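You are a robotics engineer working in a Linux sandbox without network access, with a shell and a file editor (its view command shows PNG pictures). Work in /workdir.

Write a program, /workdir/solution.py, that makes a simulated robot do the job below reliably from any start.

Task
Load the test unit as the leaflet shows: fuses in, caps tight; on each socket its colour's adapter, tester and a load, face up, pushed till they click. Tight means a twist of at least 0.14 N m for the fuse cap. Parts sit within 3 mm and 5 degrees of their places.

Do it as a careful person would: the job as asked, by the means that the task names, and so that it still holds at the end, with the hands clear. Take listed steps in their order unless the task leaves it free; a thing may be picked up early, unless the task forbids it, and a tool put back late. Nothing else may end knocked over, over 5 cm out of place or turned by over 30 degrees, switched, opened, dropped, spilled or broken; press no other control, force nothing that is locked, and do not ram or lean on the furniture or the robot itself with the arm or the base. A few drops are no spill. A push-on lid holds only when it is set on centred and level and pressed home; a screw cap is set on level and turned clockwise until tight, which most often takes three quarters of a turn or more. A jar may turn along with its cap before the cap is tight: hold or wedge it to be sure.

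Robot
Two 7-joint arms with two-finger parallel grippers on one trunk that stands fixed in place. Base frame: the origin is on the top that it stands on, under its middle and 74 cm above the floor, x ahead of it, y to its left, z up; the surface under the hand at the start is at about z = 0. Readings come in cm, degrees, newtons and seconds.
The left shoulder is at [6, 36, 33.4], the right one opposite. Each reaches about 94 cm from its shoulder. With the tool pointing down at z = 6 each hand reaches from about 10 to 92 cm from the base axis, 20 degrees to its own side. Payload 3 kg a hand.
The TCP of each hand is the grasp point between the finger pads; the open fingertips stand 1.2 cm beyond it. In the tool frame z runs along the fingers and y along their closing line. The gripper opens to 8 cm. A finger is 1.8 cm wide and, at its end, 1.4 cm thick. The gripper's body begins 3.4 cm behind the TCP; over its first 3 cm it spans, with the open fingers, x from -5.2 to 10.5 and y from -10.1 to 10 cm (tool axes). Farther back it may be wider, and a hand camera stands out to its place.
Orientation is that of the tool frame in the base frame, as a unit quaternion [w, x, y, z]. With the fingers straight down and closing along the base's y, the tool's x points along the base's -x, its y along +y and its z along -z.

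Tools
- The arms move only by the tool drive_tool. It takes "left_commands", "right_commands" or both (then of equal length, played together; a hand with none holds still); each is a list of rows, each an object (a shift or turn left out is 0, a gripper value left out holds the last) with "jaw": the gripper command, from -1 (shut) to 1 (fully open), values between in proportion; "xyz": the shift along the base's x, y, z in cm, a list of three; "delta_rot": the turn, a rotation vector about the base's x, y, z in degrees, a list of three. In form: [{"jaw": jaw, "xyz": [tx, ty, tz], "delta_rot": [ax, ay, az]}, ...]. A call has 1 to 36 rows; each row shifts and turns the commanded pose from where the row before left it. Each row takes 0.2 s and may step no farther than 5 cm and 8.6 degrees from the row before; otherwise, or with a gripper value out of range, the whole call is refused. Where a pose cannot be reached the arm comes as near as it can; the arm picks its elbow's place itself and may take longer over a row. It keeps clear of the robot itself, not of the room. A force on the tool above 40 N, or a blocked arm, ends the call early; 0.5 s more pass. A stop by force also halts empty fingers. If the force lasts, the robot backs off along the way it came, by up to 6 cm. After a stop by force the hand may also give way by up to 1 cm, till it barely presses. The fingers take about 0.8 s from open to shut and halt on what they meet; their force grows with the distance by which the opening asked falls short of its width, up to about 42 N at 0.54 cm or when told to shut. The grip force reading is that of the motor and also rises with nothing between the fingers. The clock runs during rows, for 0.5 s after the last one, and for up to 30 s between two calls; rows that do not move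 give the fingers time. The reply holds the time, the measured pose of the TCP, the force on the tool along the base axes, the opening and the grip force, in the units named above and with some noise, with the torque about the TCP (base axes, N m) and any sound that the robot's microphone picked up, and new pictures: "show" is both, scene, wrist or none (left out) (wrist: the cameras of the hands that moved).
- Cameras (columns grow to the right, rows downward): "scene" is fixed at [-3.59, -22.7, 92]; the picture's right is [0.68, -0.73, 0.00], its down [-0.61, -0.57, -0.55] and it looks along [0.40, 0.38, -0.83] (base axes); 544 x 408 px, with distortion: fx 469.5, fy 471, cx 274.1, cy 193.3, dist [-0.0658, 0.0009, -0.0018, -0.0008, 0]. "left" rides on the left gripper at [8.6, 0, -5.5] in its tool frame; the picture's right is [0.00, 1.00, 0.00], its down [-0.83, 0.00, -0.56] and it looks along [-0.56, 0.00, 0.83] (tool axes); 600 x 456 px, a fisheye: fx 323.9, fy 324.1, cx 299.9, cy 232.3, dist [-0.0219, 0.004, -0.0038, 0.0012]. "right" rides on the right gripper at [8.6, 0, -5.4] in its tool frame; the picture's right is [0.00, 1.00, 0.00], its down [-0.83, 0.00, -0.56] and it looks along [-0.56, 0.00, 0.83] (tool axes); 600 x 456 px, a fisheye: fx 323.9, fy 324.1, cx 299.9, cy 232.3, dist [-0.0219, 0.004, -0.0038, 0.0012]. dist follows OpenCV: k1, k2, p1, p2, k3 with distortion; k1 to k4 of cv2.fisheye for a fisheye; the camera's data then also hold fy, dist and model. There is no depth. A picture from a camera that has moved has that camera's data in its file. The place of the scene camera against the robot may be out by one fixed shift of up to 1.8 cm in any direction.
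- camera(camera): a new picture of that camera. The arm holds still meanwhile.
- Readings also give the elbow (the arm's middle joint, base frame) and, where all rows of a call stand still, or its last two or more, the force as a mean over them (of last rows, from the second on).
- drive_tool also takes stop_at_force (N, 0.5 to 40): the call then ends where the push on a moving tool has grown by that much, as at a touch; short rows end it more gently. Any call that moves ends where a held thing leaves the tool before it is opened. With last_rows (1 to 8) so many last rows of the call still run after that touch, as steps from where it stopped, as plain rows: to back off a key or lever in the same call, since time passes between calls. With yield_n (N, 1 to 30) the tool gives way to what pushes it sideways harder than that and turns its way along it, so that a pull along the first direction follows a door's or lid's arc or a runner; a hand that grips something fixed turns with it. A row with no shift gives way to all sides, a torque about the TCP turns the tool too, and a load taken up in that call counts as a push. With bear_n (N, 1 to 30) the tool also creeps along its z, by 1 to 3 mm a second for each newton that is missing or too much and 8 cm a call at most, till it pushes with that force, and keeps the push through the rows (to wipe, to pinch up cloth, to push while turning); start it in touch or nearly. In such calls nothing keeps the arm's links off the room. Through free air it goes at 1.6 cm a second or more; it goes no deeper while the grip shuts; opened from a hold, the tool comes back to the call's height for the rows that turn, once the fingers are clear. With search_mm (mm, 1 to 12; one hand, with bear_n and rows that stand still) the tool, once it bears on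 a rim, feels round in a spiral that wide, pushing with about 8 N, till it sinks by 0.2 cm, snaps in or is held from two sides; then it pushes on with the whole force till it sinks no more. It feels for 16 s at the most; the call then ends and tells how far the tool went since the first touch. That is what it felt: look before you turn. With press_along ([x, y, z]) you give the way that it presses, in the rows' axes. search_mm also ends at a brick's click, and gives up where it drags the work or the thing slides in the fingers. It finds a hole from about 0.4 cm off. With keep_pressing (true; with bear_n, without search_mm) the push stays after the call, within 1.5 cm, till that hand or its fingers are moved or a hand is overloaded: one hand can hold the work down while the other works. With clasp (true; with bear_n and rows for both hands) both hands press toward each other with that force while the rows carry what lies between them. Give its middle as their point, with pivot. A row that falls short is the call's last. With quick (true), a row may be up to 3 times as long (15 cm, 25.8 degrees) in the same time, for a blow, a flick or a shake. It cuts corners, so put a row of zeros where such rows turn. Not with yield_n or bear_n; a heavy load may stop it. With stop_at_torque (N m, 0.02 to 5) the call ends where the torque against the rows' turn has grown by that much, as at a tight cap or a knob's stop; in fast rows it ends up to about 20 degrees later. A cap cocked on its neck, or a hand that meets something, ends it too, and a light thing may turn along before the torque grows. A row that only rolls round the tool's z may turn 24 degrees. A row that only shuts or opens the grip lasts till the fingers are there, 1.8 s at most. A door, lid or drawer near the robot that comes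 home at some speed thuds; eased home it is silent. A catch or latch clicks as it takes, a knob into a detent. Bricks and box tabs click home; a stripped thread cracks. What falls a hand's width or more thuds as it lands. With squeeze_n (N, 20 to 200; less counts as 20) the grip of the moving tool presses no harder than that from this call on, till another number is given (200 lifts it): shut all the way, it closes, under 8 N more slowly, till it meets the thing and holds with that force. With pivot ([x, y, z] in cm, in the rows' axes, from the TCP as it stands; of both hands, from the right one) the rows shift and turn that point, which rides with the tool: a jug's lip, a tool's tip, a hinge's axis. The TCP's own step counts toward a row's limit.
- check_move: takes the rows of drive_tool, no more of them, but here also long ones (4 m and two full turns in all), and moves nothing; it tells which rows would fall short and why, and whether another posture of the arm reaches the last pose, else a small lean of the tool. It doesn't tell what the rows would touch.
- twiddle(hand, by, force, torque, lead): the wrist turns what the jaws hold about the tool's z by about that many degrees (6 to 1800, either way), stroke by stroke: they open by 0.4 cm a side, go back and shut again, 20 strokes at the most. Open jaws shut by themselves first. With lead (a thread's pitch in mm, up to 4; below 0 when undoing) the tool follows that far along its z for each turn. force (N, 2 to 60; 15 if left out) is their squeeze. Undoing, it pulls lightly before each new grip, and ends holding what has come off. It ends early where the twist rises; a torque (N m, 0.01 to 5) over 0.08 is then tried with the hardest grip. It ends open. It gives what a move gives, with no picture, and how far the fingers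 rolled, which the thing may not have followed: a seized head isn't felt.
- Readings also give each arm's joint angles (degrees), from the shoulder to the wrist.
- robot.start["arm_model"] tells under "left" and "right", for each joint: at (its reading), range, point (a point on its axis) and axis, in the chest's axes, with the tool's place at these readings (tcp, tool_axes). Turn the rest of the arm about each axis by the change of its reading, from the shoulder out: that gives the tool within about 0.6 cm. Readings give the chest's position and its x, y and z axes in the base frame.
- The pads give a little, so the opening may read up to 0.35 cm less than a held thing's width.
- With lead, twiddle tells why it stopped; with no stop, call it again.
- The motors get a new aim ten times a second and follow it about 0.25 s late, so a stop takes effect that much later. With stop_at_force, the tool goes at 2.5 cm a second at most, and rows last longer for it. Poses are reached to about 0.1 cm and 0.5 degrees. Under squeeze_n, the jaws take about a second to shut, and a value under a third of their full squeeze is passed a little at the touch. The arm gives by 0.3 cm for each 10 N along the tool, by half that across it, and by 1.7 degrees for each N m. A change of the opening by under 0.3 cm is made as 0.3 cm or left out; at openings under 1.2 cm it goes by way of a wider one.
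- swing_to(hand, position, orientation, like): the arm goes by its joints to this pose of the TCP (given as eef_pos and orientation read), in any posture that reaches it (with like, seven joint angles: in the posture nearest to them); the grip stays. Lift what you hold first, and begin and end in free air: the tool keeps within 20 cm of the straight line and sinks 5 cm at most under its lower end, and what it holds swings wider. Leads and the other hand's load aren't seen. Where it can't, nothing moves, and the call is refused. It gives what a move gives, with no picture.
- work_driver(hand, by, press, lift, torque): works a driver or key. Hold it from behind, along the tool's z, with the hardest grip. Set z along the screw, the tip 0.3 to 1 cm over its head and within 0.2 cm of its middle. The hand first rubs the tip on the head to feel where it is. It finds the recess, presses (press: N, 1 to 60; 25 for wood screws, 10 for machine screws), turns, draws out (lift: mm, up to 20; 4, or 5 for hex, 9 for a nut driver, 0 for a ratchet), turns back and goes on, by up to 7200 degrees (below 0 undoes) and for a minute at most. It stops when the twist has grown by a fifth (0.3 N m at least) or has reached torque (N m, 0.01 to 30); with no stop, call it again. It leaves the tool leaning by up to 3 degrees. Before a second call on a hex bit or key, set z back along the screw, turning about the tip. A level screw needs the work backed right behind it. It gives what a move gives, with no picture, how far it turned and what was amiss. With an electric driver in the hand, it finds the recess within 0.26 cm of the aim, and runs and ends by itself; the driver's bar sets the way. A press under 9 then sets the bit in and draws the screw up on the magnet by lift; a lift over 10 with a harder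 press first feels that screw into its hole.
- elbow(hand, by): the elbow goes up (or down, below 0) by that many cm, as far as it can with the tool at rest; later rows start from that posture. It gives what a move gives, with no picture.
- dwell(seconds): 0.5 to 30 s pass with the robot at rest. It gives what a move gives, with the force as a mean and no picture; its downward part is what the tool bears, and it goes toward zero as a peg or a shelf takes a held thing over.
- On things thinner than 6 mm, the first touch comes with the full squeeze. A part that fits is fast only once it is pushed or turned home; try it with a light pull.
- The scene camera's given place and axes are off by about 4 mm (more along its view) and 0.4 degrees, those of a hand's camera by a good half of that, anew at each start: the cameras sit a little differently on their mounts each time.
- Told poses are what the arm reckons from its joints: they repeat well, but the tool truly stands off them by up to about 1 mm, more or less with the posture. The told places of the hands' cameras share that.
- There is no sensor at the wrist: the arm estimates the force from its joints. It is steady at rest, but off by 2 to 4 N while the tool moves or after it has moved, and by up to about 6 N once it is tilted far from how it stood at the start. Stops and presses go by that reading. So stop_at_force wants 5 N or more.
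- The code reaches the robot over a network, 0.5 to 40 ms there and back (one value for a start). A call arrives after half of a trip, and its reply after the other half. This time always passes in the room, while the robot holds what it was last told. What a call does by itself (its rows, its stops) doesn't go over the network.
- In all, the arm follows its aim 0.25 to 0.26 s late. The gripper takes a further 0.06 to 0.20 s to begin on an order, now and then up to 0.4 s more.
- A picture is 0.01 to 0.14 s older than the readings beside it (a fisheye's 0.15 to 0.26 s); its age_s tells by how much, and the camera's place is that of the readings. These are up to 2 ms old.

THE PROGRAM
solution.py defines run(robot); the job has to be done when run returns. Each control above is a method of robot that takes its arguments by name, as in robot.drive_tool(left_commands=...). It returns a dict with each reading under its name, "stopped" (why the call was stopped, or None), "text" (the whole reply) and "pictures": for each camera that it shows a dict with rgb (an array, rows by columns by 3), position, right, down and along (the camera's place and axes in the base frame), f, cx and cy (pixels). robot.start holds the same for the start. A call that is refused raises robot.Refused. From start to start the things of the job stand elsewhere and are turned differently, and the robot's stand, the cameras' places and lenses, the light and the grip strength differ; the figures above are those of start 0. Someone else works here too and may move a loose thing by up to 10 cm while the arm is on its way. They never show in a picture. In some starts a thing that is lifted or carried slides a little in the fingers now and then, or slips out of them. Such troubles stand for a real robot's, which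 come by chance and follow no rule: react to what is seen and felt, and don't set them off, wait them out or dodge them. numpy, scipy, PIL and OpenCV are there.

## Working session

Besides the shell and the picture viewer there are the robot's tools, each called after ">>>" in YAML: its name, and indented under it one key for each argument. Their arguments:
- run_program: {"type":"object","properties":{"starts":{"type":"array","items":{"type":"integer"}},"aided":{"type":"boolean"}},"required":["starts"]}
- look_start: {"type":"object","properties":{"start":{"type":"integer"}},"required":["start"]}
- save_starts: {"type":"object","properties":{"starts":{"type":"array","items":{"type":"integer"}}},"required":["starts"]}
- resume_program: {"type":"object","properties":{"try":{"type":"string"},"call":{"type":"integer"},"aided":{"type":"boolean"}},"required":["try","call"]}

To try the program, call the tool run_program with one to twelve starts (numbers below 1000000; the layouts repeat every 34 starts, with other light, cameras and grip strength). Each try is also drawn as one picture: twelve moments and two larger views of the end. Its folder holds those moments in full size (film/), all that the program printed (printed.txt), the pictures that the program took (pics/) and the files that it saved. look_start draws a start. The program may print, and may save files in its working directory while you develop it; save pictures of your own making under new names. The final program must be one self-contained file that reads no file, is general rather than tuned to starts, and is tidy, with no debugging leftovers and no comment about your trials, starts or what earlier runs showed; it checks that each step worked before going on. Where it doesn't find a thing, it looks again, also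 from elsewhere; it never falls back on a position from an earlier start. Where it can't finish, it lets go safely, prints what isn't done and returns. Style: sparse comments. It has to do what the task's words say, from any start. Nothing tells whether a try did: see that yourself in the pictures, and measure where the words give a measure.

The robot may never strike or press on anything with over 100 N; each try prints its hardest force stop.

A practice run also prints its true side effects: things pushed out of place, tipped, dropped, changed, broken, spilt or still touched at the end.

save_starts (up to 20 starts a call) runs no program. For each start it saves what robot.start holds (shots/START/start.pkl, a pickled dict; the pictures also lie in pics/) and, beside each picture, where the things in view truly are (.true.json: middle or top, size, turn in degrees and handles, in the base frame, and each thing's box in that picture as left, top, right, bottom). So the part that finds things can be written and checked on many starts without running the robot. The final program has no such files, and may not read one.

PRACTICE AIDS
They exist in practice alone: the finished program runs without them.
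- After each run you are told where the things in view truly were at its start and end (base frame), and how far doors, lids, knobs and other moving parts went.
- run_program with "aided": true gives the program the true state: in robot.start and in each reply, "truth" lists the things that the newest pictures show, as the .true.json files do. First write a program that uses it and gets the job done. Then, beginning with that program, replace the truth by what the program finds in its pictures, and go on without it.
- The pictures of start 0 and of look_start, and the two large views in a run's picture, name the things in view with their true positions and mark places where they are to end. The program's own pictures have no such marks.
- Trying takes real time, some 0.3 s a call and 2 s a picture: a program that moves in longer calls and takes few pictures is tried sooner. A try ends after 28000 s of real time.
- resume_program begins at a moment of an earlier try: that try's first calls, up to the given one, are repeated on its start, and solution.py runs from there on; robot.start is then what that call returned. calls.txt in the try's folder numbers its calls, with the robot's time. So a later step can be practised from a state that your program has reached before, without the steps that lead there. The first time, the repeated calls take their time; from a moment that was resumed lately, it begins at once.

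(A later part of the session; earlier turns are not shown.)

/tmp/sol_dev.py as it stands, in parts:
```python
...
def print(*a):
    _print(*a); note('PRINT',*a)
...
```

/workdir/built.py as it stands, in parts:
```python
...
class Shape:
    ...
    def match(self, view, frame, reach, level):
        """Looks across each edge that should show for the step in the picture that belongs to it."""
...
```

>>> run_program:
  starts: [83,85,89,91,93,96,97,98,100,101,63,64]
  aided: true

```text
start 83: the program ran to its end; ended at 1130 s after 818 calls; force stops 0; side effects: none; picture: runs/047_start83/film.png
truly, at the start (base frame, cm): cartridge fuse middle [25.9, -26.7, 1.9], turned -63.0 degrees; cartridge fuse middle [22.9, 8.6, 2.1], turned -99.0 degrees; cartridge fuse middle [43.8, -23.2, 1.9], turned 55.0 degrees; cartridge fuse middle [16.8, -14.1, 1.9], turned 10.0 degrees; power adapter middle [38.0, -1.2, 1.6], turned -81.0 degrees; usb tester middle [26.6, -49.4, 0.8], turned -109.0 degrees; load resistor middle [21.9, -43.9, 1.0], turned -90.0 degrees; fuse cap middle [34.5, -18.1, 1.4], turned -85.0 degrees; power adapter middle [27.6, 0.7, 1.6], turned -89.0 degrees; usb tester middle [33.1, -27.1, 0.8], turned -69.0 degrees; load resistor middle [35.5, -53.1, 1.0], turned -91.0 degrees; fuse cap middle [34.5, -13.6, 1.4], turned 91.0 degrees; power adapter middle [38.4, 7.0, 1.6], turned -87.0 degrees; usb tester middle [22.8, -32.3, 0.8], turned -72.0 degrees; load resistor middle [44.5, -40.9, 1.0], turned -86.0 degrees; fuse cap middle [48.5, 3.8, 1.4], turned -20.0 degrees
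truly, at the end (base frame, cm): cartridge fuse middle [49.7, -16.2, 6.1], turned -58.0 degrees; cartridge fuse middle [49.7, -23.7, 6.1], turned -100.0 degrees; cartridge fuse middle [49.7, -31.2, 6.1], turned 55.0 degrees; power adapter middle [43.3, -8.7, 3.2], turned -90.0 degrees; usb tester middle [37.7, -8.7, 3.1], turned -90.0 degrees; load resistor middle [32.8, -16.2, 3.2], turned -90.0 degrees; fuse cap middle [49.7, -23.7, 7.2], turned -95.0 degrees; power adapter middle [43.3, -16.2, 3.2], turned -90.0 degrees; usb tester middle [37.7, -16.2, 3.2], turned -90.0 degrees; load resistor middle [32.8, -23.7, 3.1], turned -90.0 degrees; fuse cap middle [49.7, -16.2, 7.2], turned 45.0 degrees; power adapter middle [43.3, -23.7, 3.2], turned -90.0 degrees; usb tester middle [37.7, -23.7, 3.1], turned -90.0 degrees; load resistor middle [32.8, -31.3, 3.1], turned -90.0 degrees; fuse cap middle [49.7, -8.7, 7.2], turned 40.0 degrees; power adapter middle [43.3, -31.2, 3.2], turned -90.0 degrees
The test unit is loaded.
end t=1129.8 cpu=91 calls=818

start 85: the program ran to its end; ended at 1739 s after 1157 calls; force stops 0; side effects: none; picture: runs/047_start85/film.png
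truly, at the start (base frame, cm): cartridge fuse middle [16.6, -22.5, 1.9], turned 121.0 degrees; cartridge fuse middle [15.3, -3.5, 1.9], turned -136.0 degrees; cartridge fuse middle [27.6, -13.4, 1.9], turned 135.0 degrees; cartridge fuse middle [37.9, -14.9, 1.9], turned 74.0 degrees; power adapter middle [37.1, 0.2, 1.6], turned -86.0 degrees; usb tester middle [28.2, -48.1, 0.8], turned -93.0 degrees; load resistor middle [18.0, -34.9, 1.0], turned -90.0 degrees; fuse cap middle [15.9, -55.7, 1.4], turned 39.0 degrees; power adapter middle [28.6, 0.0, 1.6], turned -94.0 degrees; usb tester middle [21.9, -40.5, 0.8], turned -69.0 degrees; load resistor middle [43.7, -53.1, 1.0], turned -102.0 degrees; fuse cap middle [43.0, -21.3, 1.4], turned 108.0 degrees; power adapter middle [38.4, 7.0, 1.6], turned -87.0 degrees; usb tester middle [46.1, -44.1, 0.8], turned -63.0 degrees; load resistor middle [40.1, -28.5, 1.0], turned -96.0 degrees; fuse cap middle [29.9, -22.2, 1.4], turned 44.0 degrees
truly, at the end (base frame, cm): cartridge fuse middle [49.7, -16.3, 6.1], turned 76.0 degrees; power adapter middle [43.3, -8.7, 3.2], turned -90.0 degrees; usb tester middle [37.7, -8.7, 3.1], turned -90.0 degrees; load resistor middle [32.8, -31.2, 3.1], turned -90.0 degrees; fuse cap middle [49.7, -23.7, 7.2], turned 114.0 degrees; power adapter middle [43.3, -16.2, 3.2], turned -90.0 degrees; usb tester middle [37.7, -16.2, 3.1], turned -90.0 degrees; load resistor middle [32.8, -23.7, 3.0], turned -90.0 degrees; fuse cap middle [49.7, -31.2, 7.2], turned 107.0 degrees; power adapter middle [43.3, -23.7, 3.2], turned -90.0 degrees; usb tester middle [37.7, -23.7, 3.1], turned -90.0 degrees; load resistor middle [32.8, -8.7, 3.1], turned -90.0 degrees; fuse cap middle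 [49.7, -8.7, 7.2], turned -53.0 degrees; power adapter middle [43.3, -31.2, 3.2], turned -90.0 degrees; usb tester middle [37.7, -31.2, 3.1], turned -90.0 degrees; load resistor middle [32.8, -16.2, 3.0], turned -90.0 degrees
red channel, cap: the cap is not where it was
blue channel, adapter: the blue tester slipped out
blue channel, load: the load slipped out
blue channel, load: the load slipped out
The test unit is loaded.
end t=1738.8 cpu=284 calls=1157

start 89: the program ran to its end; ended at 1387 s after 943 calls; force stops 1, the hardest at 40 N; side effects: none; picture: runs/047_start89/film.png
truly, at the start (base frame, cm): cartridge fuse middle [41.2, 37.6, 1.9], turned -152.0 degrees; cartridge fuse middle [31.6, 13.3, 1.9], turned 69.0 degrees; cartridge fuse middle [32.9, 40.1, 1.9], turned -16.0 degrees; cartridge fuse middle [34.7, 34.4, 1.9], turned -176.0 degrees; power adapter middle [38.1, 50.7, 1.6], turned -90.0 degrees; usb tester middle [23.1, 2.1, 0.8], turned -86.0 degrees; load resistor middle [26.4, 6.7, 1.0], turned -87.0 degrees; fuse cap middle [15.5, 49.7, 1.4], turned 42.0 degrees; power adapter middle [28.6, 50.0, 1.6], turned -94.0 degrees; usb tester middle [22.6, 19.1, 0.8], turned -72.0 degrees; load resistor middle [35.8, -2.3, 1.0], turned -110.0 degrees; fuse cap middle [10.1, 11.2, 1.4], turned 91.0 degrees; power adapter middle [38.2, 56.9, 1.6], turned -88.0 degrees; usb tester middle [43.1, 8.1, 0.8], turned -87.0 degrees; load resistor middle [39.3, 20.7, 1.0], turned -102.0 degrees; fuse cap middle [40.5, 26.9, 1.4], turned 70.0 degrees
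truly, at the end (base frame, cm): power adapter middle [43.3, 41.3, 3.2], turned -90.0 degrees; usb tester middle [37.7, 41.2, 3.1], turned -90.0 degrees; load resistor middle [32.8, 41.2, 3.1], turned -90.0 degrees; fuse cap middle [49.7, 18.8, 7.2], turned -3.0 degrees; power adapter middle [43.3, 33.8, 3.2], turned -90.0 degrees; usb tester middle [37.7, 33.8, 3.1], turned -90.0 degrees; load resistor middle [32.8, 18.7, 3.1], turned -90.0 degrees; fuse cap middle [49.7, 26.3, 7.2], turned 103.0 degrees; power adapter middle [43.3, 26.3, 3.2], turned -90.0 degrees; usb tester middle [37.7, 26.2, 3.1], turned -90.0 degrees; load resistor middle [32.8, 33.8, 3.1], turned -90.0 degrees; fuse cap middle [49.7, 41.3, 7.2], turned 70.0 degrees; power adapter middle [43.3, 18.8, 3.2], turned -90.0 degrees; usb tester middle [37.7, 18.7, 3.2], turned -90.0 degrees; load resistor middle [32.8, 26.2, 3.1], turned -90.0 degrees; fuse cap middle [49.7, 33.8, 7.2], turned -21.0 degrees
yellow channel, adapter: the yellow adapter slipped out
The test unit is loaded.
end t=1387.2 cpu=163 calls=943

start 91: the program ran to its end; ended at 1400 s after 962 calls; force stops 0; side effects: none; picture: runs/047_start91/film.png
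truly, at the start (base frame, cm): cartridge fuse middle [46.2, 54.1, 1.9], turned 105.0 degrees; cartridge fuse middle [29.6, 19.8, 1.9], turned 173.0 degrees; cartridge fuse middle [13.8, 20.9, 1.9], turned -116.0 degrees; cartridge fuse middle [44.5, 36.2, 1.9], turned 75.0 degrees; power adapter middle [37.9, 39.4, 1.6], turned -93.0 degrees; usb tester middle [21.0, -8.6, 0.8], turned -88.0 degrees; load resistor middle [14.4, 7.8, 1.0], turned -72.0 degrees; fuse cap middle [38.2, 23.2, 1.4], turned 122.0 degrees; power adapter middle [27.9, 40.6, 1.6], turned -98.0 degrees; usb tester middle [28.3, 11.4, 0.8], turned -54.0 degrees; load resistor middle [35.9, -10.3, 1.0], turned -63.0 degrees; fuse cap middle [42.6, 14.6, 1.4], turned 63.0 degrees; power adapter middle [37.8, 45.6, 1.6], turned -88.0 degrees; usb tester middle [31.9, -3.8, 0.8], turned -83.0 degrees; load resistor middle [43.0, -1.3, 1.0], turned -104.0 degrees; fuse cap middle [35.8, 14.2, 1.4], turned -134.0 degrees
truly, at the end (base frame, cm): power adapter middle [43.3, 31.2, 3.2], turned -90.0 degrees; usb tester middle [37.7, 31.2, 3.2], turned -90.0 degrees; load resistor middle [32.8, 23.7, 3.1], turned -90.0 degrees; fuse cap middle [49.7, 31.3, 7.2], turned 121.0 degrees; power adapter middle [43.3, 23.7, 3.2], turned -90.0 degrees; usb tester middle [37.7, 23.8, 3.2], turned -90.0 degrees; load resistor middle [32.8, 16.2, 3.1], turned -90.0 degrees; fuse cap middle [49.7, 8.8, 7.2], turned 36.0 degrees; power adapter middle [43.3, 16.2, 3.2], turned -90.0 degrees; usb tester middle [37.7, 16.3, 3.2], turned -90.0 degrees; load resistor middle [32.8, 8.7, 3.1], turned -90.0 degrees; fuse cap middle [49.7, 16.3, 7.2], turned -135.0 degrees; power adapter middle [43.3, 8.7, 3.2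], turned -90.0 degrees; usb tester middle [37.7, 8.7, 3.2], turned -90.0 degrees; load resistor middle [32.8, 31.2, 3.1], turned -90.0 degrees; fuse cap middle [49.7, 23.8, 7.2], turned 31.0 degrees
blue channel, cap: the cap is not where it was
red channel, adapter: the red adapter slipped out
The test unit is loaded.
end t=1400.3 cpu=196 calls=962

start 93: the program ran to its end; ended at 1298 s after 935 calls; force stops 1, the hardest at 40 N; side effects: none; picture: runs/047_start93/film.png
truly, at the start (base frame, cm): cartridge fuse middle [31.3, 6.8, 1.9], turned 130.0 degrees; cartridge fuse middle [15.4, -3.8, 1.9], turned -157.0 degrees; cartridge fuse middle [41.3, 17.5, 1.9], turned 43.0 degrees; cartridge fuse middle [38.3, 20.5, 1.9], turned -4.0 degrees; power adapter middle [37.1, 39.3, 1.6], turned -84.0 degrees; usb tester middle [23.2, -10.8, 0.8], turned -109.0 degrees; load resistor middle [22.0, -4.0, 1.0], turned -85.0 degrees; fuse cap middle [42.8, 30.0, 1.4], turned 92.0 degrees; power adapter middle [28.6, 40.0, 1.6], turned -94.0 degrees; usb tester middle [27.1, 14.7, 0.8], turned -115.0 degrees; load resistor middle [35.4, -11.8, 1.0], turned -87.0 degrees; fuse cap middle [13.5, 11.5, 1.4], turned 118.0 degrees; power adapter middle [38.5, 46.4, 1.6], turned -83.0 degrees; usb tester middle [26.8, 2.2, 0.8], turned -100.0 degrees; load resistor middle [44.0, 0.4, 1.0], turned -82.0 degrees; fuse cap middle [57.0, 48.2, 1.4], turned -22.0 degrees
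truly, at the end (base frame, cm): power adapter middle [43.3, 31.2, 3.2], turned -90.0 degrees; usb tester middle [37.7, 31.2, 3.1], turned -90.0 degrees; load resistor middle [32.8, 23.8, 3.1], turned -90.0 degrees; fuse cap middle [49.7, 16.3, 7.2], turned 91.0 degrees; power adapter middle [43.3, 23.7, 3.2], turned -90.0 degrees; usb tester middle [37.7, 23.7, 3.1], turned -90.0 degrees; load resistor middle [32.8, 16.2, 3.1], turned -90.0 degrees; fuse cap middle [49.7, 23.8, 7.2], turned 133.0 degrees; power adapter middle [43.3, 16.2, 3.2], turned -90.0 degrees; usb tester middle [37.7, 16.2, 3.2], turned -90.0 degrees; load resistor middle [32.8, 8.7, 3.1], turned -90.0 degrees; fuse cap middle [49.7, 31.3, 7.2], turned 38.0 degrees; power adapter middle [43.3, 8.7, 3.2], turned -90.0 degrees; usb tester middle [37.7, 8.8, 3.1], turned -90.0 degrees; load resistor middle [32.8, 31.2, 3.0], turned -90.0 degrees; fuse cap middle [49.7, 8.8, 7.2], turned -13.0 degrees
yellow channel, adapter: the yellow adapter slipped out
green channel, load: something is in the hand's way
The test unit is loaded.
end t=1297.6 cpu=121 calls=935

start 96: the program ran to its end; ended at 1210 s after 863 calls; force stops 0; side effects: none; picture: runs/047_start96/film.png
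truly, at the start (base frame, cm): cartridge fuse middle [52.8, 44.6, 1.9], turned -141.0 degrees; cartridge fuse middle [40.9, 18.8, 1.9], turned 18.0 degrees; cartridge fuse middle [15.0, 8.7, 1.9], turned -16.0 degrees; cartridge fuse middle [37.1, 5.1, 1.9], turned 71.0 degrees; power adapter middle [37.1, 40.0, 1.6], turned -92.0 degrees; usb tester middle [26.1, -13.1, 0.8], turned -101.0 degrees; load resistor middle [23.8, -2.7, 1.0], turned -80.0 degrees; fuse cap middle [17.4, -1.1, 1.4], turned 14.0 degrees; power adapter middle [26.6, 40.3, 1.6], turned -100.0 degrees; usb tester middle [26.3, 13.6, 0.8], turned -50.0 degrees; load resistor middle [34.7, -12.9, 1.0], turned -108.0 degrees; fuse cap middle [35.1, 20.6, 1.4], turned -151.0 degrees; power adapter middle [38.4, 47.0, 1.6], turned -87.0 degrees; usb tester middle [32.4, -5.7, 0.8], turned -79.0 degrees; load resistor middle [50.1, -2.1, 1.0], turned -80.0 degrees; fuse cap middle [48.3, 58.5, 1.4], turned -15.0 degrees
truly, at the end (base frame, cm): power adapter middle [43.3, 31.3, 3.2], turned -90.0 degrees; usb tester middle [37.7, 31.3, 3.2], turned -90.0 degrees; load resistor middle [32.8, 31.3, 3.1], turned -90.0 degrees; fuse cap middle [49.7, 16.3, 7.2], turned 13.0 degrees; power adapter middle [43.3, 23.8, 3.2], turned -90.0 degrees; usb tester middle [37.7, 23.8, 3.1], turned -90.0 degrees; load resistor middle [32.8, 16.3, 3.0], turned -90.0 degrees; fuse cap middle [49.7, 31.3, 7.2], turned -122.0 degrees; power adapter middle [43.3, 16.3, 3.2], turned -90.0 degrees; usb tester middle [37.7, 16.3, 3.1], turned -90.0 degrees; load resistor middle [32.8, 8.8, 3.1], turned -90.0 degrees; fuse cap middle [49.7, 8.8, 7.2], turned -14.0 degrees; power adapter middle [43.3, 8.8, 3.2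], turned -90.0 degrees; usb tester middle [37.7, 8.8, 3.1], turned -90.0 degrees; load resistor middle [32.8, 23.8, 3.1], turned -90.0 degrees; fuse cap middle [49.7, 23.8, 7.2], turned -137.0 degrees
The test unit is loaded.
end t=1209.9 cpu=105 calls=863

start 97: the program ran to its end; ended at 1223 s after 866 calls; force stops 0; side effects: none; picture: runs/047_start97/film.png
truly, at the start (base frame, cm): cartridge fuse middle [41.7, -17.7, 1.9], turned -143.0 degrees; cartridge fuse middle [30.8, -26.0, 1.9], turned 142.0 degrees; cartridge fuse middle [24.7, -29.1, 1.9], turned -64.0 degrees; cartridge fuse middle [31.8, -29.3, 1.9], turned 118.0 degrees; power adapter middle [37.9, 0.0, 1.6], turned -80.0 degrees; usb tester middle [23.2, -52.0, 0.8], turned -80.0 degrees; load resistor middle [24.0, -44.1, 1.0], turned -90.0 degrees; fuse cap middle [12.6, -2.9, 1.4], turned 122.0 degrees; power adapter middle [28.6, 0.0, 1.6], turned -94.0 degrees; usb tester middle [25.8, -33.2, 0.8], turned -85.0 degrees; load resistor middle [35.7, -47.8, 1.0], turned -87.0 degrees; fuse cap middle [43.4, -27.6, 1.4], turned -98.0 degrees; power adapter middle [38.1, 7.0, 1.6], turned -89.0 degrees; usb tester middle [45.8, -39.2, 0.8], turned -123.0 degrees; load resistor middle [37.2, -29.8, 1.0], turned -51.0 degrees; fuse cap middle [16.3, -17.0, 1.4], turned 132.0 degrees
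truly, at the end (base frame, cm): cartridge fuse middle [49.7, -8.8, 6.1], turned -143.0 degrees; power adapter middle [43.3, -8.8, 3.2], turned -90.0 degrees; usb tester middle [37.7, -8.8, 3.2], turned -90.0 degrees; load resistor middle [32.8, -23.8, 3.1], turned -90.0 degrees; fuse cap middle [49.7, -8.7, 7.2], turned 92.0 degrees; power adapter middle [43.3, -16.3, 3.2], turned -90.0 degrees; usb tester middle [37.7, -16.3, 3.1], turned -90.0 degrees; load resistor middle [32.8, -31.3, 3.2], turned -90.0 degrees; fuse cap middle [49.7, -31.2, 7.2], turned -99.0 degrees; power adapter middle [43.3, -23.8, 3.2], turned -90.0 degrees; usb tester middle [37.7, -23.8, 3.1], turned -90.0 degrees; load resistor middle [32.8, -8.8, 3.1], turned -90.0 degrees; fuse cap middle [49.7, -16.2, 7.2], turned 102.0 degrees; power adapter middle [43.3, -31.2, 3.2], turned -90.0 degrees; usb tester middle [37.7, -31.3, 3.2], turned -90.0 degrees; load resistor middle [32.8, -16.3, 3.1], turned -90.0 degrees
yellow channel, load: the load is not where it was
yellow channel, load: the load is not where it was
The test unit is loaded.
end t=1222.8 cpu=111 calls=866

start 98: the program ran to its end; ended at 1375 s after 991 calls; force stops 1, the hardest at 40 N; side effects: none; picture: runs/047_start98/film.png
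truly, at the start (base frame, cm): cartridge fuse middle [55.9, 13.2, 1.9], turned 63.0 degrees; cartridge fuse middle [50.0, 7.1, 1.9], turned -141.0 degrees; cartridge fuse middle [22.7, 4.4, 2.1], turned 0.0 degrees; cartridge fuse middle [26.0, -22.9, 1.9], turned 26.0 degrees; power adapter middle [37.7, -0.5, 1.6], turned -95.0 degrees; usb tester middle [17.7, -42.9, 0.8], turned -74.0 degrees; load resistor middle [31.7, -32.5, 1.0], turned -97.0 degrees; fuse cap middle [29.7, -18.2, 1.4], turned -49.0 degrees; power adapter middle [28.6, 0.5, 1.6], turned -89.0 degrees; usb tester middle [19.9, -27.5, 0.8], turned -76.0 degrees; load resistor middle [34.5, -48.6, 1.0], turned -104.0 degrees; power adapter middle [38.4, 7.0, 1.6], turned -87.0 degrees; usb tester middle [27.1, -41.9, 0.8], turned -86.0 degrees; load resistor middle [44.7, -39.3, 1.0], turned -113.0 degrees; fuse cap middle [38.5, -15.4, 1.4], turned -80.0 degrees; power adapter middle [29.0, 7.2, 1.6], turned -93.0 degrees
truly, at the end (base frame, cm): cartridge fuse middle [49.7, -8.8, 6.1], turned 18.0 degrees; cartridge fuse middle [49.7, -16.2, 6.1], turned -141.0 degrees; power adapter middle [43.3, -8.7, 3.2], turned -90.0 degrees; usb tester middle [37.7, -8.8, 3.1], turned -90.0 degrees; load resistor middle [32.8, -16.2, 3.2], turned -90.0 degrees; fuse cap middle [49.7, -8.7, 7.2], turned -49.0 degrees; power adapter middle [43.3, -16.3, 3.2], turned -90.0 degrees; usb tester middle [37.7, -16.2, 3.2], turned -90.0 degrees; load resistor middle [32.8, -8.8, 3.1], turned -90.0 degrees; fuse cap middle [49.7, -31.2, 7.2], turned -161.0 degrees; power adapter middle [43.3, -23.7, 3.2], turned -90.0 degrees; usb tester middle [37.7, -23.8, 3.2], turned -90.0 degrees; load resistor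 middle [32.8, -31.3, 3.2], turned -90.0 degrees; fuse cap middle [49.7, -16.2, 7.2], turned -81.0 degrees; power adapter middle [43.3, -31.2, 3.2], turned -90.0 degrees; usb tester middle [37.7, -31.3, 3.2], turned -90.0 degrees
blue channel, adapter: the blue adapter is not where it was
The test unit is loaded.
end t=1374.6 cpu=120 calls=991

start 100: the program ran to its end; ended at 1183 s after 847 calls; force stops 0; side effects: none; picture: runs/047_start100/film.png
truly, at the start (base frame, cm): cartridge fuse middle [40.7, 20.5, 1.9], turned -31.0 degrees; cartridge fuse middle [30.6, 28.4, 1.9], turned 149.0 degrees; cartridge fuse middle [43.3, 7.6, 1.9], turned -174.0 degrees; cartridge fuse middle [26.8, -7.9, 1.9], turned -162.0 degrees; power adapter middle [37.6, 40.2, 1.6], turned -104.0 degrees; usb tester middle [14.8, 2.6, 0.8], turned -131.0 degrees; load resistor middle [26.1, -2.4, 1.0], turned -94.0 degrees; fuse cap middle [15.6, 20.7, 1.4], turned 130.0 degrees; power adapter middle [28.1, 40.2, 1.6], turned -93.0 degrees; usb tester middle [24.3, 8.8, 0.8], turned -59.0 degrees; load resistor middle [34.9, -11.5, 1.0], turned -126.0 degrees; fuse cap middle [31.9, 23.5, 1.4], turned -128.0 degrees; power adapter middle [38.4, 47.0, 1.6], turned -87.0 degrees; usb tester middle [35.6, -2.1, 0.8], turned -99.0 degrees; load resistor middle [47.7, -2.0, 1.0], turned -103.0 degrees; fuse cap middle [40.9, 15.4, 1.4], turned 72.0 degrees
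truly, at the end (base frame, cm): power adapter middle [43.3, 31.2, 3.2], turned -90.0 degrees; usb tester middle [37.7, 31.2, 3.1], turned -90.0 degrees; load resistor middle [32.8, 31.2, 3.1], turned -90.0 degrees; fuse cap middle [49.7, 8.8, 7.2], turned 161.0 degrees; power adapter middle [43.3, 23.8, 3.2], turned -90.0 degrees; usb tester middle [37.7, 23.7, 3.1], turned -90.0 degrees; load resistor middle [32.8, 8.7, 3.1], turned -90.0 degrees; fuse cap middle [49.7, 23.8, 7.2], turned -129.0 degrees; power adapter middle [43.3, 16.2, 3.2], turned -90.0 degrees; usb tester middle [37.7, 16.2, 3.1], turned -90.0 degrees; load resistor middle [32.8, 16.2, 3.1], turned -90.0 degrees; fuse cap middle [49.7, 16.3, 7.2], turned 72.0 degrees; power adapter middle [43.3, 8.7, 3.2], turned -90.0 degrees; usb tester middle [37.7, 8.7, 3.1], turned -90.0 degrees; load resistor middle [32.8, 23.8, 3.1], turned -90.0 degrees; fuse cap middle [49.7, 31.3, 7.2], turned -172.0 degrees
The test unit is loaded.
end t=1183.0 cpu=86 calls=847

start 101: the program ran to its end; ended at 1255 s after 909 calls; force stops 0; side effects: none; picture: runs/047_start101/film.png
truly, at the start (base frame, cm): cartridge fuse middle [26.9, -19.6, 1.9], turned 23.0 degrees; cartridge fuse middle [42.7, -15.3, 1.9], turned 50.0 degrees; cartridge fuse middle [43.5, -30.4, 1.9], turned -60.0 degrees; cartridge fuse middle [32.7, -21.0, 1.9], turned -57.0 degrees; power adapter middle [38.0, -0.2, 1.6], turned -85.0 degrees; usb tester middle [25.2, -43.1, 0.8], turned -94.0 degrees; load resistor middle [28.3, -29.5, 1.0], turned -68.0 degrees; fuse cap middle [37.6, -26.2, 1.4], turned -83.0 degrees; power adapter middle [28.5, -0.1, 1.6], turned -95.0 degrees; usb tester middle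 [18.7, -32.9, 0.8], turned -81.0 degrees; load resistor middle [36.1, -48.3, 1.0], turned -97.0 degrees; fuse cap middle [26.9, -49.6, 1.4], turned 123.0 degrees; power adapter middle [38.9, 6.8, 1.6], turned -86.0 degrees; usb tester middle [35.2, -43.3, 0.8], turned -88.0 degrees; load resistor middle [43.7, -39.8, 1.0], turned -108.0 degrees; fuse cap middle [38.7, -10.6, 1.4], turned -68.0 degrees
truly, at the end (base frame, cm): cartridge fuse middle [49.7, -16.2, 6.1], turned 38.0 degrees; cartridge fuse middle [49.7, -31.2, 6.1], turned 51.0 degrees; cartridge fuse middle [49.7, -23.8, 6.1], turned -56.0 degrees; cartridge fuse middle [49.7, -8.8, 6.1], turned -57.0 degrees; power adapter middle [43.3, -8.8, 3.2], turned -90.0 degrees; usb tester middle [37.7, -8.7, 3.2], turned -90.0 degrees; load resistor middle [32.8, -31.3, 3.1], turned -90.0 degrees; fuse cap middle [49.7, -8.7, 7.2], turned -83.0 degrees; power adapter middle [43.3, -16.2, 3.2], turned -90.0 degrees; usb tester middle [37.7, -16.2, 3.1], turned -90.0 degrees; load resistor middle [32.8, -16.3, 3.1], turned -90.0 degrees; fuse cap middle [49.7, -31.2, 7.2], turned -177.0 degrees; power adapter middle [43.3, -23.7, 3.2], turned -90.0 degrees; usb tester middle [37.7, -23.8, 3.2], turned -90.0 degrees; load resistor middle [32.8, -23.8, 3.1], turned -90.0 degrees; fuse cap middle [49.7, -16.2, 7.2], turned -68.0 degrees
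yellow channel, tester: the yellow tester is not where it was
green channel, load: the load slipped out
The test unit is loaded.
end t=1255.4 cpu=119 calls=909

start 63: the program ran to its end; ended at 1353 s after 937 calls; force stops 0; side effects: none; picture: runs/047_start63/film.png
truly, at the start (base frame, cm): cartridge fuse middle [41.7, -17.7, 1.9], turned -143.0 degrees; cartridge fuse middle [30.8, -26.0, 1.9], turned 142.0 degrees; cartridge fuse middle [24.7, -29.1, 1.9], turned -64.0 degrees; cartridge fuse middle [31.8, -29.3, 1.9], turned 118.0 degrees; power adapter middle [37.9, 0.0, 1.6], turned -80.0 degrees; usb tester middle [23.2, -52.0, 0.8], turned -80.0 degrees; load resistor middle [24.0, -44.1, 1.0], turned -90.0 degrees; fuse cap middle [12.6, -2.9, 1.4], turned 122.0 degrees; power adapter middle [28.6, 0.0, 1.6], turned -94.0 degrees; usb tester middle [25.8, -33.2, 0.8], turned -85.0 degrees; load resistor middle [35.7, -47.8, 1.0], turned -87.0 degrees; fuse cap middle [43.4, -27.6, 1.4], turned -98.0 degrees; power adapter middle [38.1, 7.0, 1.6], turned -89.0 degrees; usb tester middle [45.8, -39.2, 0.8], turned -123.0 degrees; load resistor middle [37.2, -29.8, 1.0], turned -51.0 degrees; fuse cap middle [16.3, -17.0, 1.4], turned 132.0 degrees
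truly, at the end (base frame, cm): cartridge fuse middle [49.7, -8.8, 6.1], turned -148.0 degrees; power adapter middle [43.3, -8.8, 3.2], turned -90.0 degrees; usb tester middle [37.7, -8.8, 3.2], turned -90.0 degrees; load resistor middle [32.8, -8.8, 3.1], turned -90.0 degrees; fuse cap middle [49.7, -23.7, 7.2], turned 92.0 degrees; power adapter middle [43.3, -16.2, 3.2], turned -90.0 degrees; usb tester middle [37.7, -16.3, 3.1], turned -90.0 degrees; load resistor middle [32.8, -23.8, 3.1], turned -90.0 degrees; fuse cap middle [49.7, -8.8, 7.2], turned -99.0 degrees; power adapter middle [43.3, -23.8, 3.2], turned -90.0 degrees; usb tester middle [37.7, -23.8, 3.2], turned -90.0 degrees; load resistor middle [32.8, -16.3, 3.1], turned -90.0 degrees; fuse cap middle [49.7, -31.2, 7.2], turned 102.0 degrees; power adapter middle [43.3, -31.3, 3.2], turned -90.0 degrees; usb tester middle [37.7, -31.3, 3.1], turned -90.0 degrees; load resistor middle [32.8, -31.3, 3.1], turned -90.0 degrees
red channel, cap: the cap is not where it was
yellow channel, adapter: the yellow adapter slipped out
blue channel, load: the load is not where it was
The test unit is loaded.
end t=1352.9 cpu=135 calls=937

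start 64: the program ran to its end; ended at 1310 s after 925 calls; force stops 1, the hardest at 40 N; side effects: none; picture: runs/047_start64/film.png
truly, at the start (base frame, cm): cartridge fuse middle [55.9, 13.3, 1.9], turned 63.0 degrees; cartridge fuse middle [50.0, 7.2, 1.9], turned -141.0 degrees; cartridge fuse middle [22.7, 4.4, 2.1], turned 0.0 degrees; cartridge fuse middle [26.0, -22.9, 1.9], turned 26.0 degrees; power adapter middle [37.7, -0.4, 1.6], turned -95.0 degrees; usb tester middle [17.7, -42.9, 0.8], turned -74.0 degrees; load resistor middle [31.7, -32.4, 1.0], turned -97.0 degrees; fuse cap middle [29.7, -18.1, 1.4], turned -49.0 degrees; power adapter middle [28.6, 0.5, 1.6], turned -89.0 degrees; usb tester middle [19.9, -27.5, 0.8], turned -76.0 degrees; load resistor middle [34.6, -48.6, 1.0], turned -104.0 degrees; fuse cap middle [14.6, -21.0, 1.4], turned -84.0 degrees; power adapter middle [38.4, 7.0, 1.6], turned -87.0 degrees; usb tester middle [27.1, -41.9, 0.8], turned -86.0 degrees; load resistor middle [44.7, -39.2, 1.0], turned -113.0 degrees; fuse cap middle [38.5, -15.4, 1.4], turned -80.0 degrees
truly, at the end (base frame, cm): cartridge fuse middle [49.7, -8.7, 6.1], turned 12.0 degrees; cartridge fuse middle [49.7, -16.2, 6.1], turned -143.0 degrees; cartridge fuse middle [49.7, -23.8, 6.1], turned 0.0 degrees; cartridge fuse middle [49.7, -31.3, 6.1], turned -51.0 degrees; power adapter middle [43.3, -8.7, 3.2], turned -90.0 degrees; usb tester middle [37.7, -8.8, 3.2], turned -90.0 degrees; load resistor middle [32.8, -16.3, 3.1], turned -90.0 degrees; fuse cap middle [49.7, -16.2, 7.2], turned -49.0 degrees; power adapter middle [43.3, -16.2, 3.2], turned -90.0 degrees; usb tester middle [37.7, -16.3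, 3.2], turned -90.0 degrees; load resistor middle [32.8, -8.8, 3.1], turned -90.0 degrees; fuse cap middle [49.7, -31.2, 7.2], turned -160.0 degrees; power adapter middle [43.3, -23.7, 3.2], turned -90.0 degrees; usb tester middle [37.7, -23.8, 3.2], turned -90.0 degrees; load resistor middle [32.8, -31.3, 3.1], turned -90.0 degrees; fuse cap middle [49.7, -8.7, 7.2], turned -80.0 degrees
green channel, adapter: the green adapter slipped out
The test unit is loaded.
end t=1309.6 cpu=118 calls=925
```

```bash
cd /workdir; grep -H -E "SLID|OFF|ODD|PRINT" runs/047_*/log.txt | grep -v "end t=\|is loaded" | sed 's/runs.047_start//; s/.log.txt//' | cut -c1-200; echo; grep -H " at " runs/047_*/log.txt | grep -E "adapter|tester|load" | grep -v snap | sed 's/runs.047_start//; s/.log.txt//'; python3 - <<'E'
import glob,re,numpy as np,collections
R=collections.defaultdict(list)
for f in glob.glob('runs/047_*/log.txt'):
    for l in open(f):
        m=re.match(r'\d+ \d+ seen (?:\w+ )?(adapter|tester|load) (\S+) (\S+) (\S+)',l)
        if m: R[m[1]].append([float(x) for x in m.groups()[1:]])
for k,v in sorted(R.items()): print(k,len(v),np.percentile(v,[0,2,10,50,90,100],axis=0).T.round(2).tolist())
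E
```

```text
100:37 87 ODD stopped in row 1 (left hand): it sank and bears again, or is held from two sides; the commanded pose is now the measured one
100:93 158 ODD stopped in row 1 (left hand): it sank and bears again, or is held from two sides; the commanded pose is now the measured one
101:681 930 PRINT yellow channel, tester: the yellow tester is not where it was
101:806 1099 ODD heard: thud / stopped in row 3 (right hand): the held thing left the tool; the commanded pose is now the measured one
101:806 1099 PRINT green channel, load: the load slipped out
63:96 152 PRINT red channel, cap: the cap is not where it was
63:526 763 ODD stopped in row 3 (right hand): the held thing left the tool; the commanded pose is now the measured one
63:526 763 PRINT yellow channel, adapter: the yellow adapter slipped out
63:892 1291 PRINT blue channel, load: the load is not where it was
64:72 127 ODD stopped in row 1 (right hand): the force on the tool passed its limit at 40 N (the readings are from after the stop); the commanded pose is now the measured one
64:494 703 ODD stopped in row 3 (right hand): the held thing left the tool; the commanded pose is now the measured one
64:494 703 PRINT green channel, adapter: the green adapter slipped out
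64:774 1096 hand [-5 0] 0.81 SLID
64:821 1154 hand [-10 0] 0.54 SLID
83:71 126 ODD stopped in row 1 (right hand): it sank and bears again, or is held from two sides; the commanded pose is now the measured one
83:90 150 ODD stopped in row 1 (right hand): it sank and bears again, or is held from two sides; the commanded pose is now the measured one
83:109 182 ODD stopped in row 1 (right hand): it sank and bears again, or is held from two sides; the commanded pose is now the measured one
83:700 965 seen load 0.79 -0.28 2.91 OFF
85:35 76 ODD stopped in row 1 (right hand): it sank and bears again, or is held from two sides; the commanded pose is now the measured one
85:54 104 ODD stopped in row 1 (right hand): it sank and bears again, or is held from two sides; the commanded pose is now the measured one
85:107 176 ODD stopped in row 1 (right hand): it sank and bears again, or is held from two sides; the commanded pose is now the measured one
85:116 188 PRINT red channel, cap: the cap is not where it was
85:669 983 ODD stopped in row 3 (right hand): the held thing left the tool; the commanded pose is now the measured one
85:669 983 PRINT blue channel, adapter: the blue tester slipped out
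85:891 1336 hand [-7 0] 0.25 SLID
85:1047 1537 ODD heard: thud / stopped in row 5 (right hand): the held thing left the tool; the commanded pose is now the measured one
85:1047 1537 PRINT blue channel, load: the load slipped out
85:1084 1617 ODD heard: thud / stopped in row 3 (right hand): the held thing left the tool; the commanded pose is now the measured one
85:1084 1617 PRINT blue channel, load: the load slipped out
89:55 107 ODD stopped in row 1 (left hand): the force on the tool passed its limit at 40 N (the readings are from after the stop); the commanded pose is now the measured one
89:74 135 ODD stopped in row 1 (left hand): it sank and bears again, or is held from two sides; the commanded pose is now the measured one
89:484 721 ODD stopped in row 3 (left hand): the held thing left the tool; the commanded pose is now the measured one
89:484 721 PRINT yellow channel, adapter: the yellow adapter slipped out
89:716 1094 hand [-5 0] 0.68 SLID
91:410 630 PRINT blue channel, cap: the cap is not where it was
91:549 844 hand [29 -10] 0.18 SLID
91:550 846 ODD stopped in row 2 (left hand): the held thing left the tool; the commanded pose is now the measured one
91:550 846 PRINT red channel, adapter: the red adapter slipped out
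91:785 1178 hand [-6 0] 0.44 SLID
91:880 1294 hand [-9 0] 0.73 SLID
93:37 85 ODD stopped in row 1 (left hand): it sank and bears again, or is held from two sides; the commanded pose is now the measured one
93:74 133 ODD stopped in row 1 (left hand): it sank and bears again, or is held from two sides; the commanded pose is now the measured one
93:93 159 ODD stopped in row 1 (left hand): the force on the tool passed its limit at 40 N (the readings are from after the stop); the commanded pose is now the measured one
93:550 798 ODD stopped in row 4 (left hand): the held thing left the tool; the commanded pose is now the measured one
93:550 798 PRINT yellow channel, adapter: the yellow adapter slipped out
93:669 961 hand [-7 0] 0.47 SLID
93:758 1064 hand [-8 0] 0.19 SLID
93:849 1176 PRINT green channel, load: something is in the hand's way
96:92 157 ODD stopped in row 1 (left hand): it sank and bears again, or is held from two sides; the commanded pose is now the measured one
96:389 569 ODD stopped in row 1 (left hand): it sank and bears again, or is held from two sides; the commanded pose is now the measured one
97:722 1013 PRINT yellow channel, load: the load is not where it was
97:822 1160 PRINT yellow channel, load: the load is not where it was
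98:35 80 ODD stopped in row 1 (right hand): the force on the tool passed its limit at 40 N (the readings are from after the stop); the commanded pose is now the measured one
98:54 106 ODD stopped in row 1 (right hand): it sank and bears again, or is held from two sides; the commanded pose is now the measured one
98:73 133 ODD stopped in row 1 (right hand): it sank and bears again, or is held from two sides; the commanded pose is now the measured one
98:300 451 ODD stopped in row 1 (right hand): it sank and bears again, or is held from two sides; the commanded pose is now the measured one
98:608 867 PRINT blue channel, adapter: the blue adapter is not where it was
98:918 1273 hand [-5 0] 0.87 SLID

83:707 976 at load [-0.29 -0.09 -0.26] None
adapter 48 [[0.8, 0.82, 0.85, 0.9, 0.95, 0.97], [-0.15, -0.14, -0.13, -0.11, -0.09, -0.07], [3.15, 3.15, 3.15, 3.19, 3.22, 3.24]]
load 49 [[0.68, 0.7, 0.74, 0.84, 0.94, 0.98], [-0.33, -0.31, -0.27, -0.2, -0.14, -0.09], [2.91, 2.93, 3.0, 3.08, 3.16, 3.28]]
tester 48 [[0.81, 0.84, 0.88, 0.92, 0.95, 0.99], [-0.16, -0.16, -0.15, -0.12, -0.09, -0.07], [3.11, 3.11, 3.12, 3.16, 3.23, 3.32]]
```

```bash
cd /workdir && python3 - <<'E'
import glob,re,numpy as np,collections
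for f in sorted(glob.glob('runs/04[57]_*/log.txt')):
    L=open(f).readlines(); out=[]
    for i,l in enumerate(L):
        if ' at fuse' in l:
            p=[x for x in L[:i] if ' pick fuse' in x][-1]; h=re.findall(r'\[(.*?)\]',p)[1].split()
            nxt=[x for x in L[i+1:i+3] if ' search ' in x]
            out.append('y%s p%s %s'%(h[3],h[4],('S'+re.findall(r'\[(.*?)\]',nxt[0])[0]+('!' if '40 N' in L[i+1] else '')) if nxt else 'ok'))
    print(f[5:16],' | '.join(out))
E
```

```text
045_start79 y0 p0 ok | y0 p0 ok | y0 p0 ok | y75 p25 ok
045_start83 y0 p25 ok | y0 p25 ok | y0 p0 ok | y0 p0 ok
045_start84 y-15 p25 ok | y30 p25 ok | y0 p0 S0.08 -0.14 0.24! | y0 p0 ok
045_start85 y0 p0 S0 -0.03 0.23 | y0 p0 ok | y30 p0 ok | y0 p0 ok
045_start86 y0 p0 ok | y15 p15 ok | y45 p25 ok | y-60 p25 S0.19 0.09 0.53
045_start87 y0 p0 ok | y0 p0 ok | y0 p0 ok | y0 p0 ok
045_start88 y0 p0 S-0.11 -0.06 0.28 | y0 p25 ok | y0 p0 ok | y0 p0 ok
045_start89 y0 p0 S-0.04 0.22 0.29 | y0 p8 ok | y0 p8 ok | y0 p0 ok
045_start90 y0 p0 S0.03 -0.08 0.27 | y-60 p0 S-0.08 -0.04 0.17 | y30 p25 ok | y0 p0 ok
045_start91 y0 p8 ok | y0 p0 ok | y-45 p0 ok | y0 p8 ok
045_start93 y-15 p0 ok | y15 p0 S-0.06 0.02 0.35 | y0 p0 S-0.09 0.1 0.18! | y15 p0 S-0.15 0.01 0.28
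045_start95 y0 p0 ok | y15 p8 ok | y0 p0 ok | y0 p0 ok
047_start10 y-60 p0 S0.02 0.1 0.29 | y-45 p15 ok | y0 p0 ok | y0 p0 S-0.02 -0.01 0.28
047_start10 y0 p0 ok | y-15 p15 ok | y0 p0 ok | y0 p0 ok
047_start63 y0 p0 ok | y-30 p15 ok | y0 p15 ok | y30 p25 ok
047_start64 y45 p0 ok | y0 p0 ok | y0 p0 S0.13 0.02 0.15! | y75 p25 ok
047_start83 y0 p25 ok | y0 p25 ok | y0 p0 S0.1 -0.03 0.22 | y0 p0 S-0.07 -0.03 0.17
047_start85 y0 p0 S-0.03 -0.13 0.29 | y0 p0 S0.04 -0.2 0.16 | y30 p0 ok | y0 p0 S0.12 -0.21 0.18
047_start89 y0 p8 ok | y0 p0 S-0.02 0.03 0.37! | y0 p8 S-0.28 0.11 0.3 | y0 p0 ok
047_start91 y0 p8 ok | y0 p0 ok | y-45 p0 ok | y0 p8 ok
047_start93 y15 p0 S0 0.13 0.27 | y-15 p0 ok | y0 p0 S0.02 0.05 0.28 | y15 p0 S-0.06 0.04 0.24!
047_start96 y0 p0 ok | y0 p0 ok | y-15 p8 ok | y-75 p0 S-0.28 -0.08 0.25
047_start97 y0 p0 ok | y-30 p15 ok | y0 p15 ok | y15 p25 ok
047_start98 y45 p0 S-0.1 -0.06 0.21! | y0 p0 S-0.15 0.03 0.25 | y75 p25 S-0.05 -0.06 0.44 | y0 p0 ok
```

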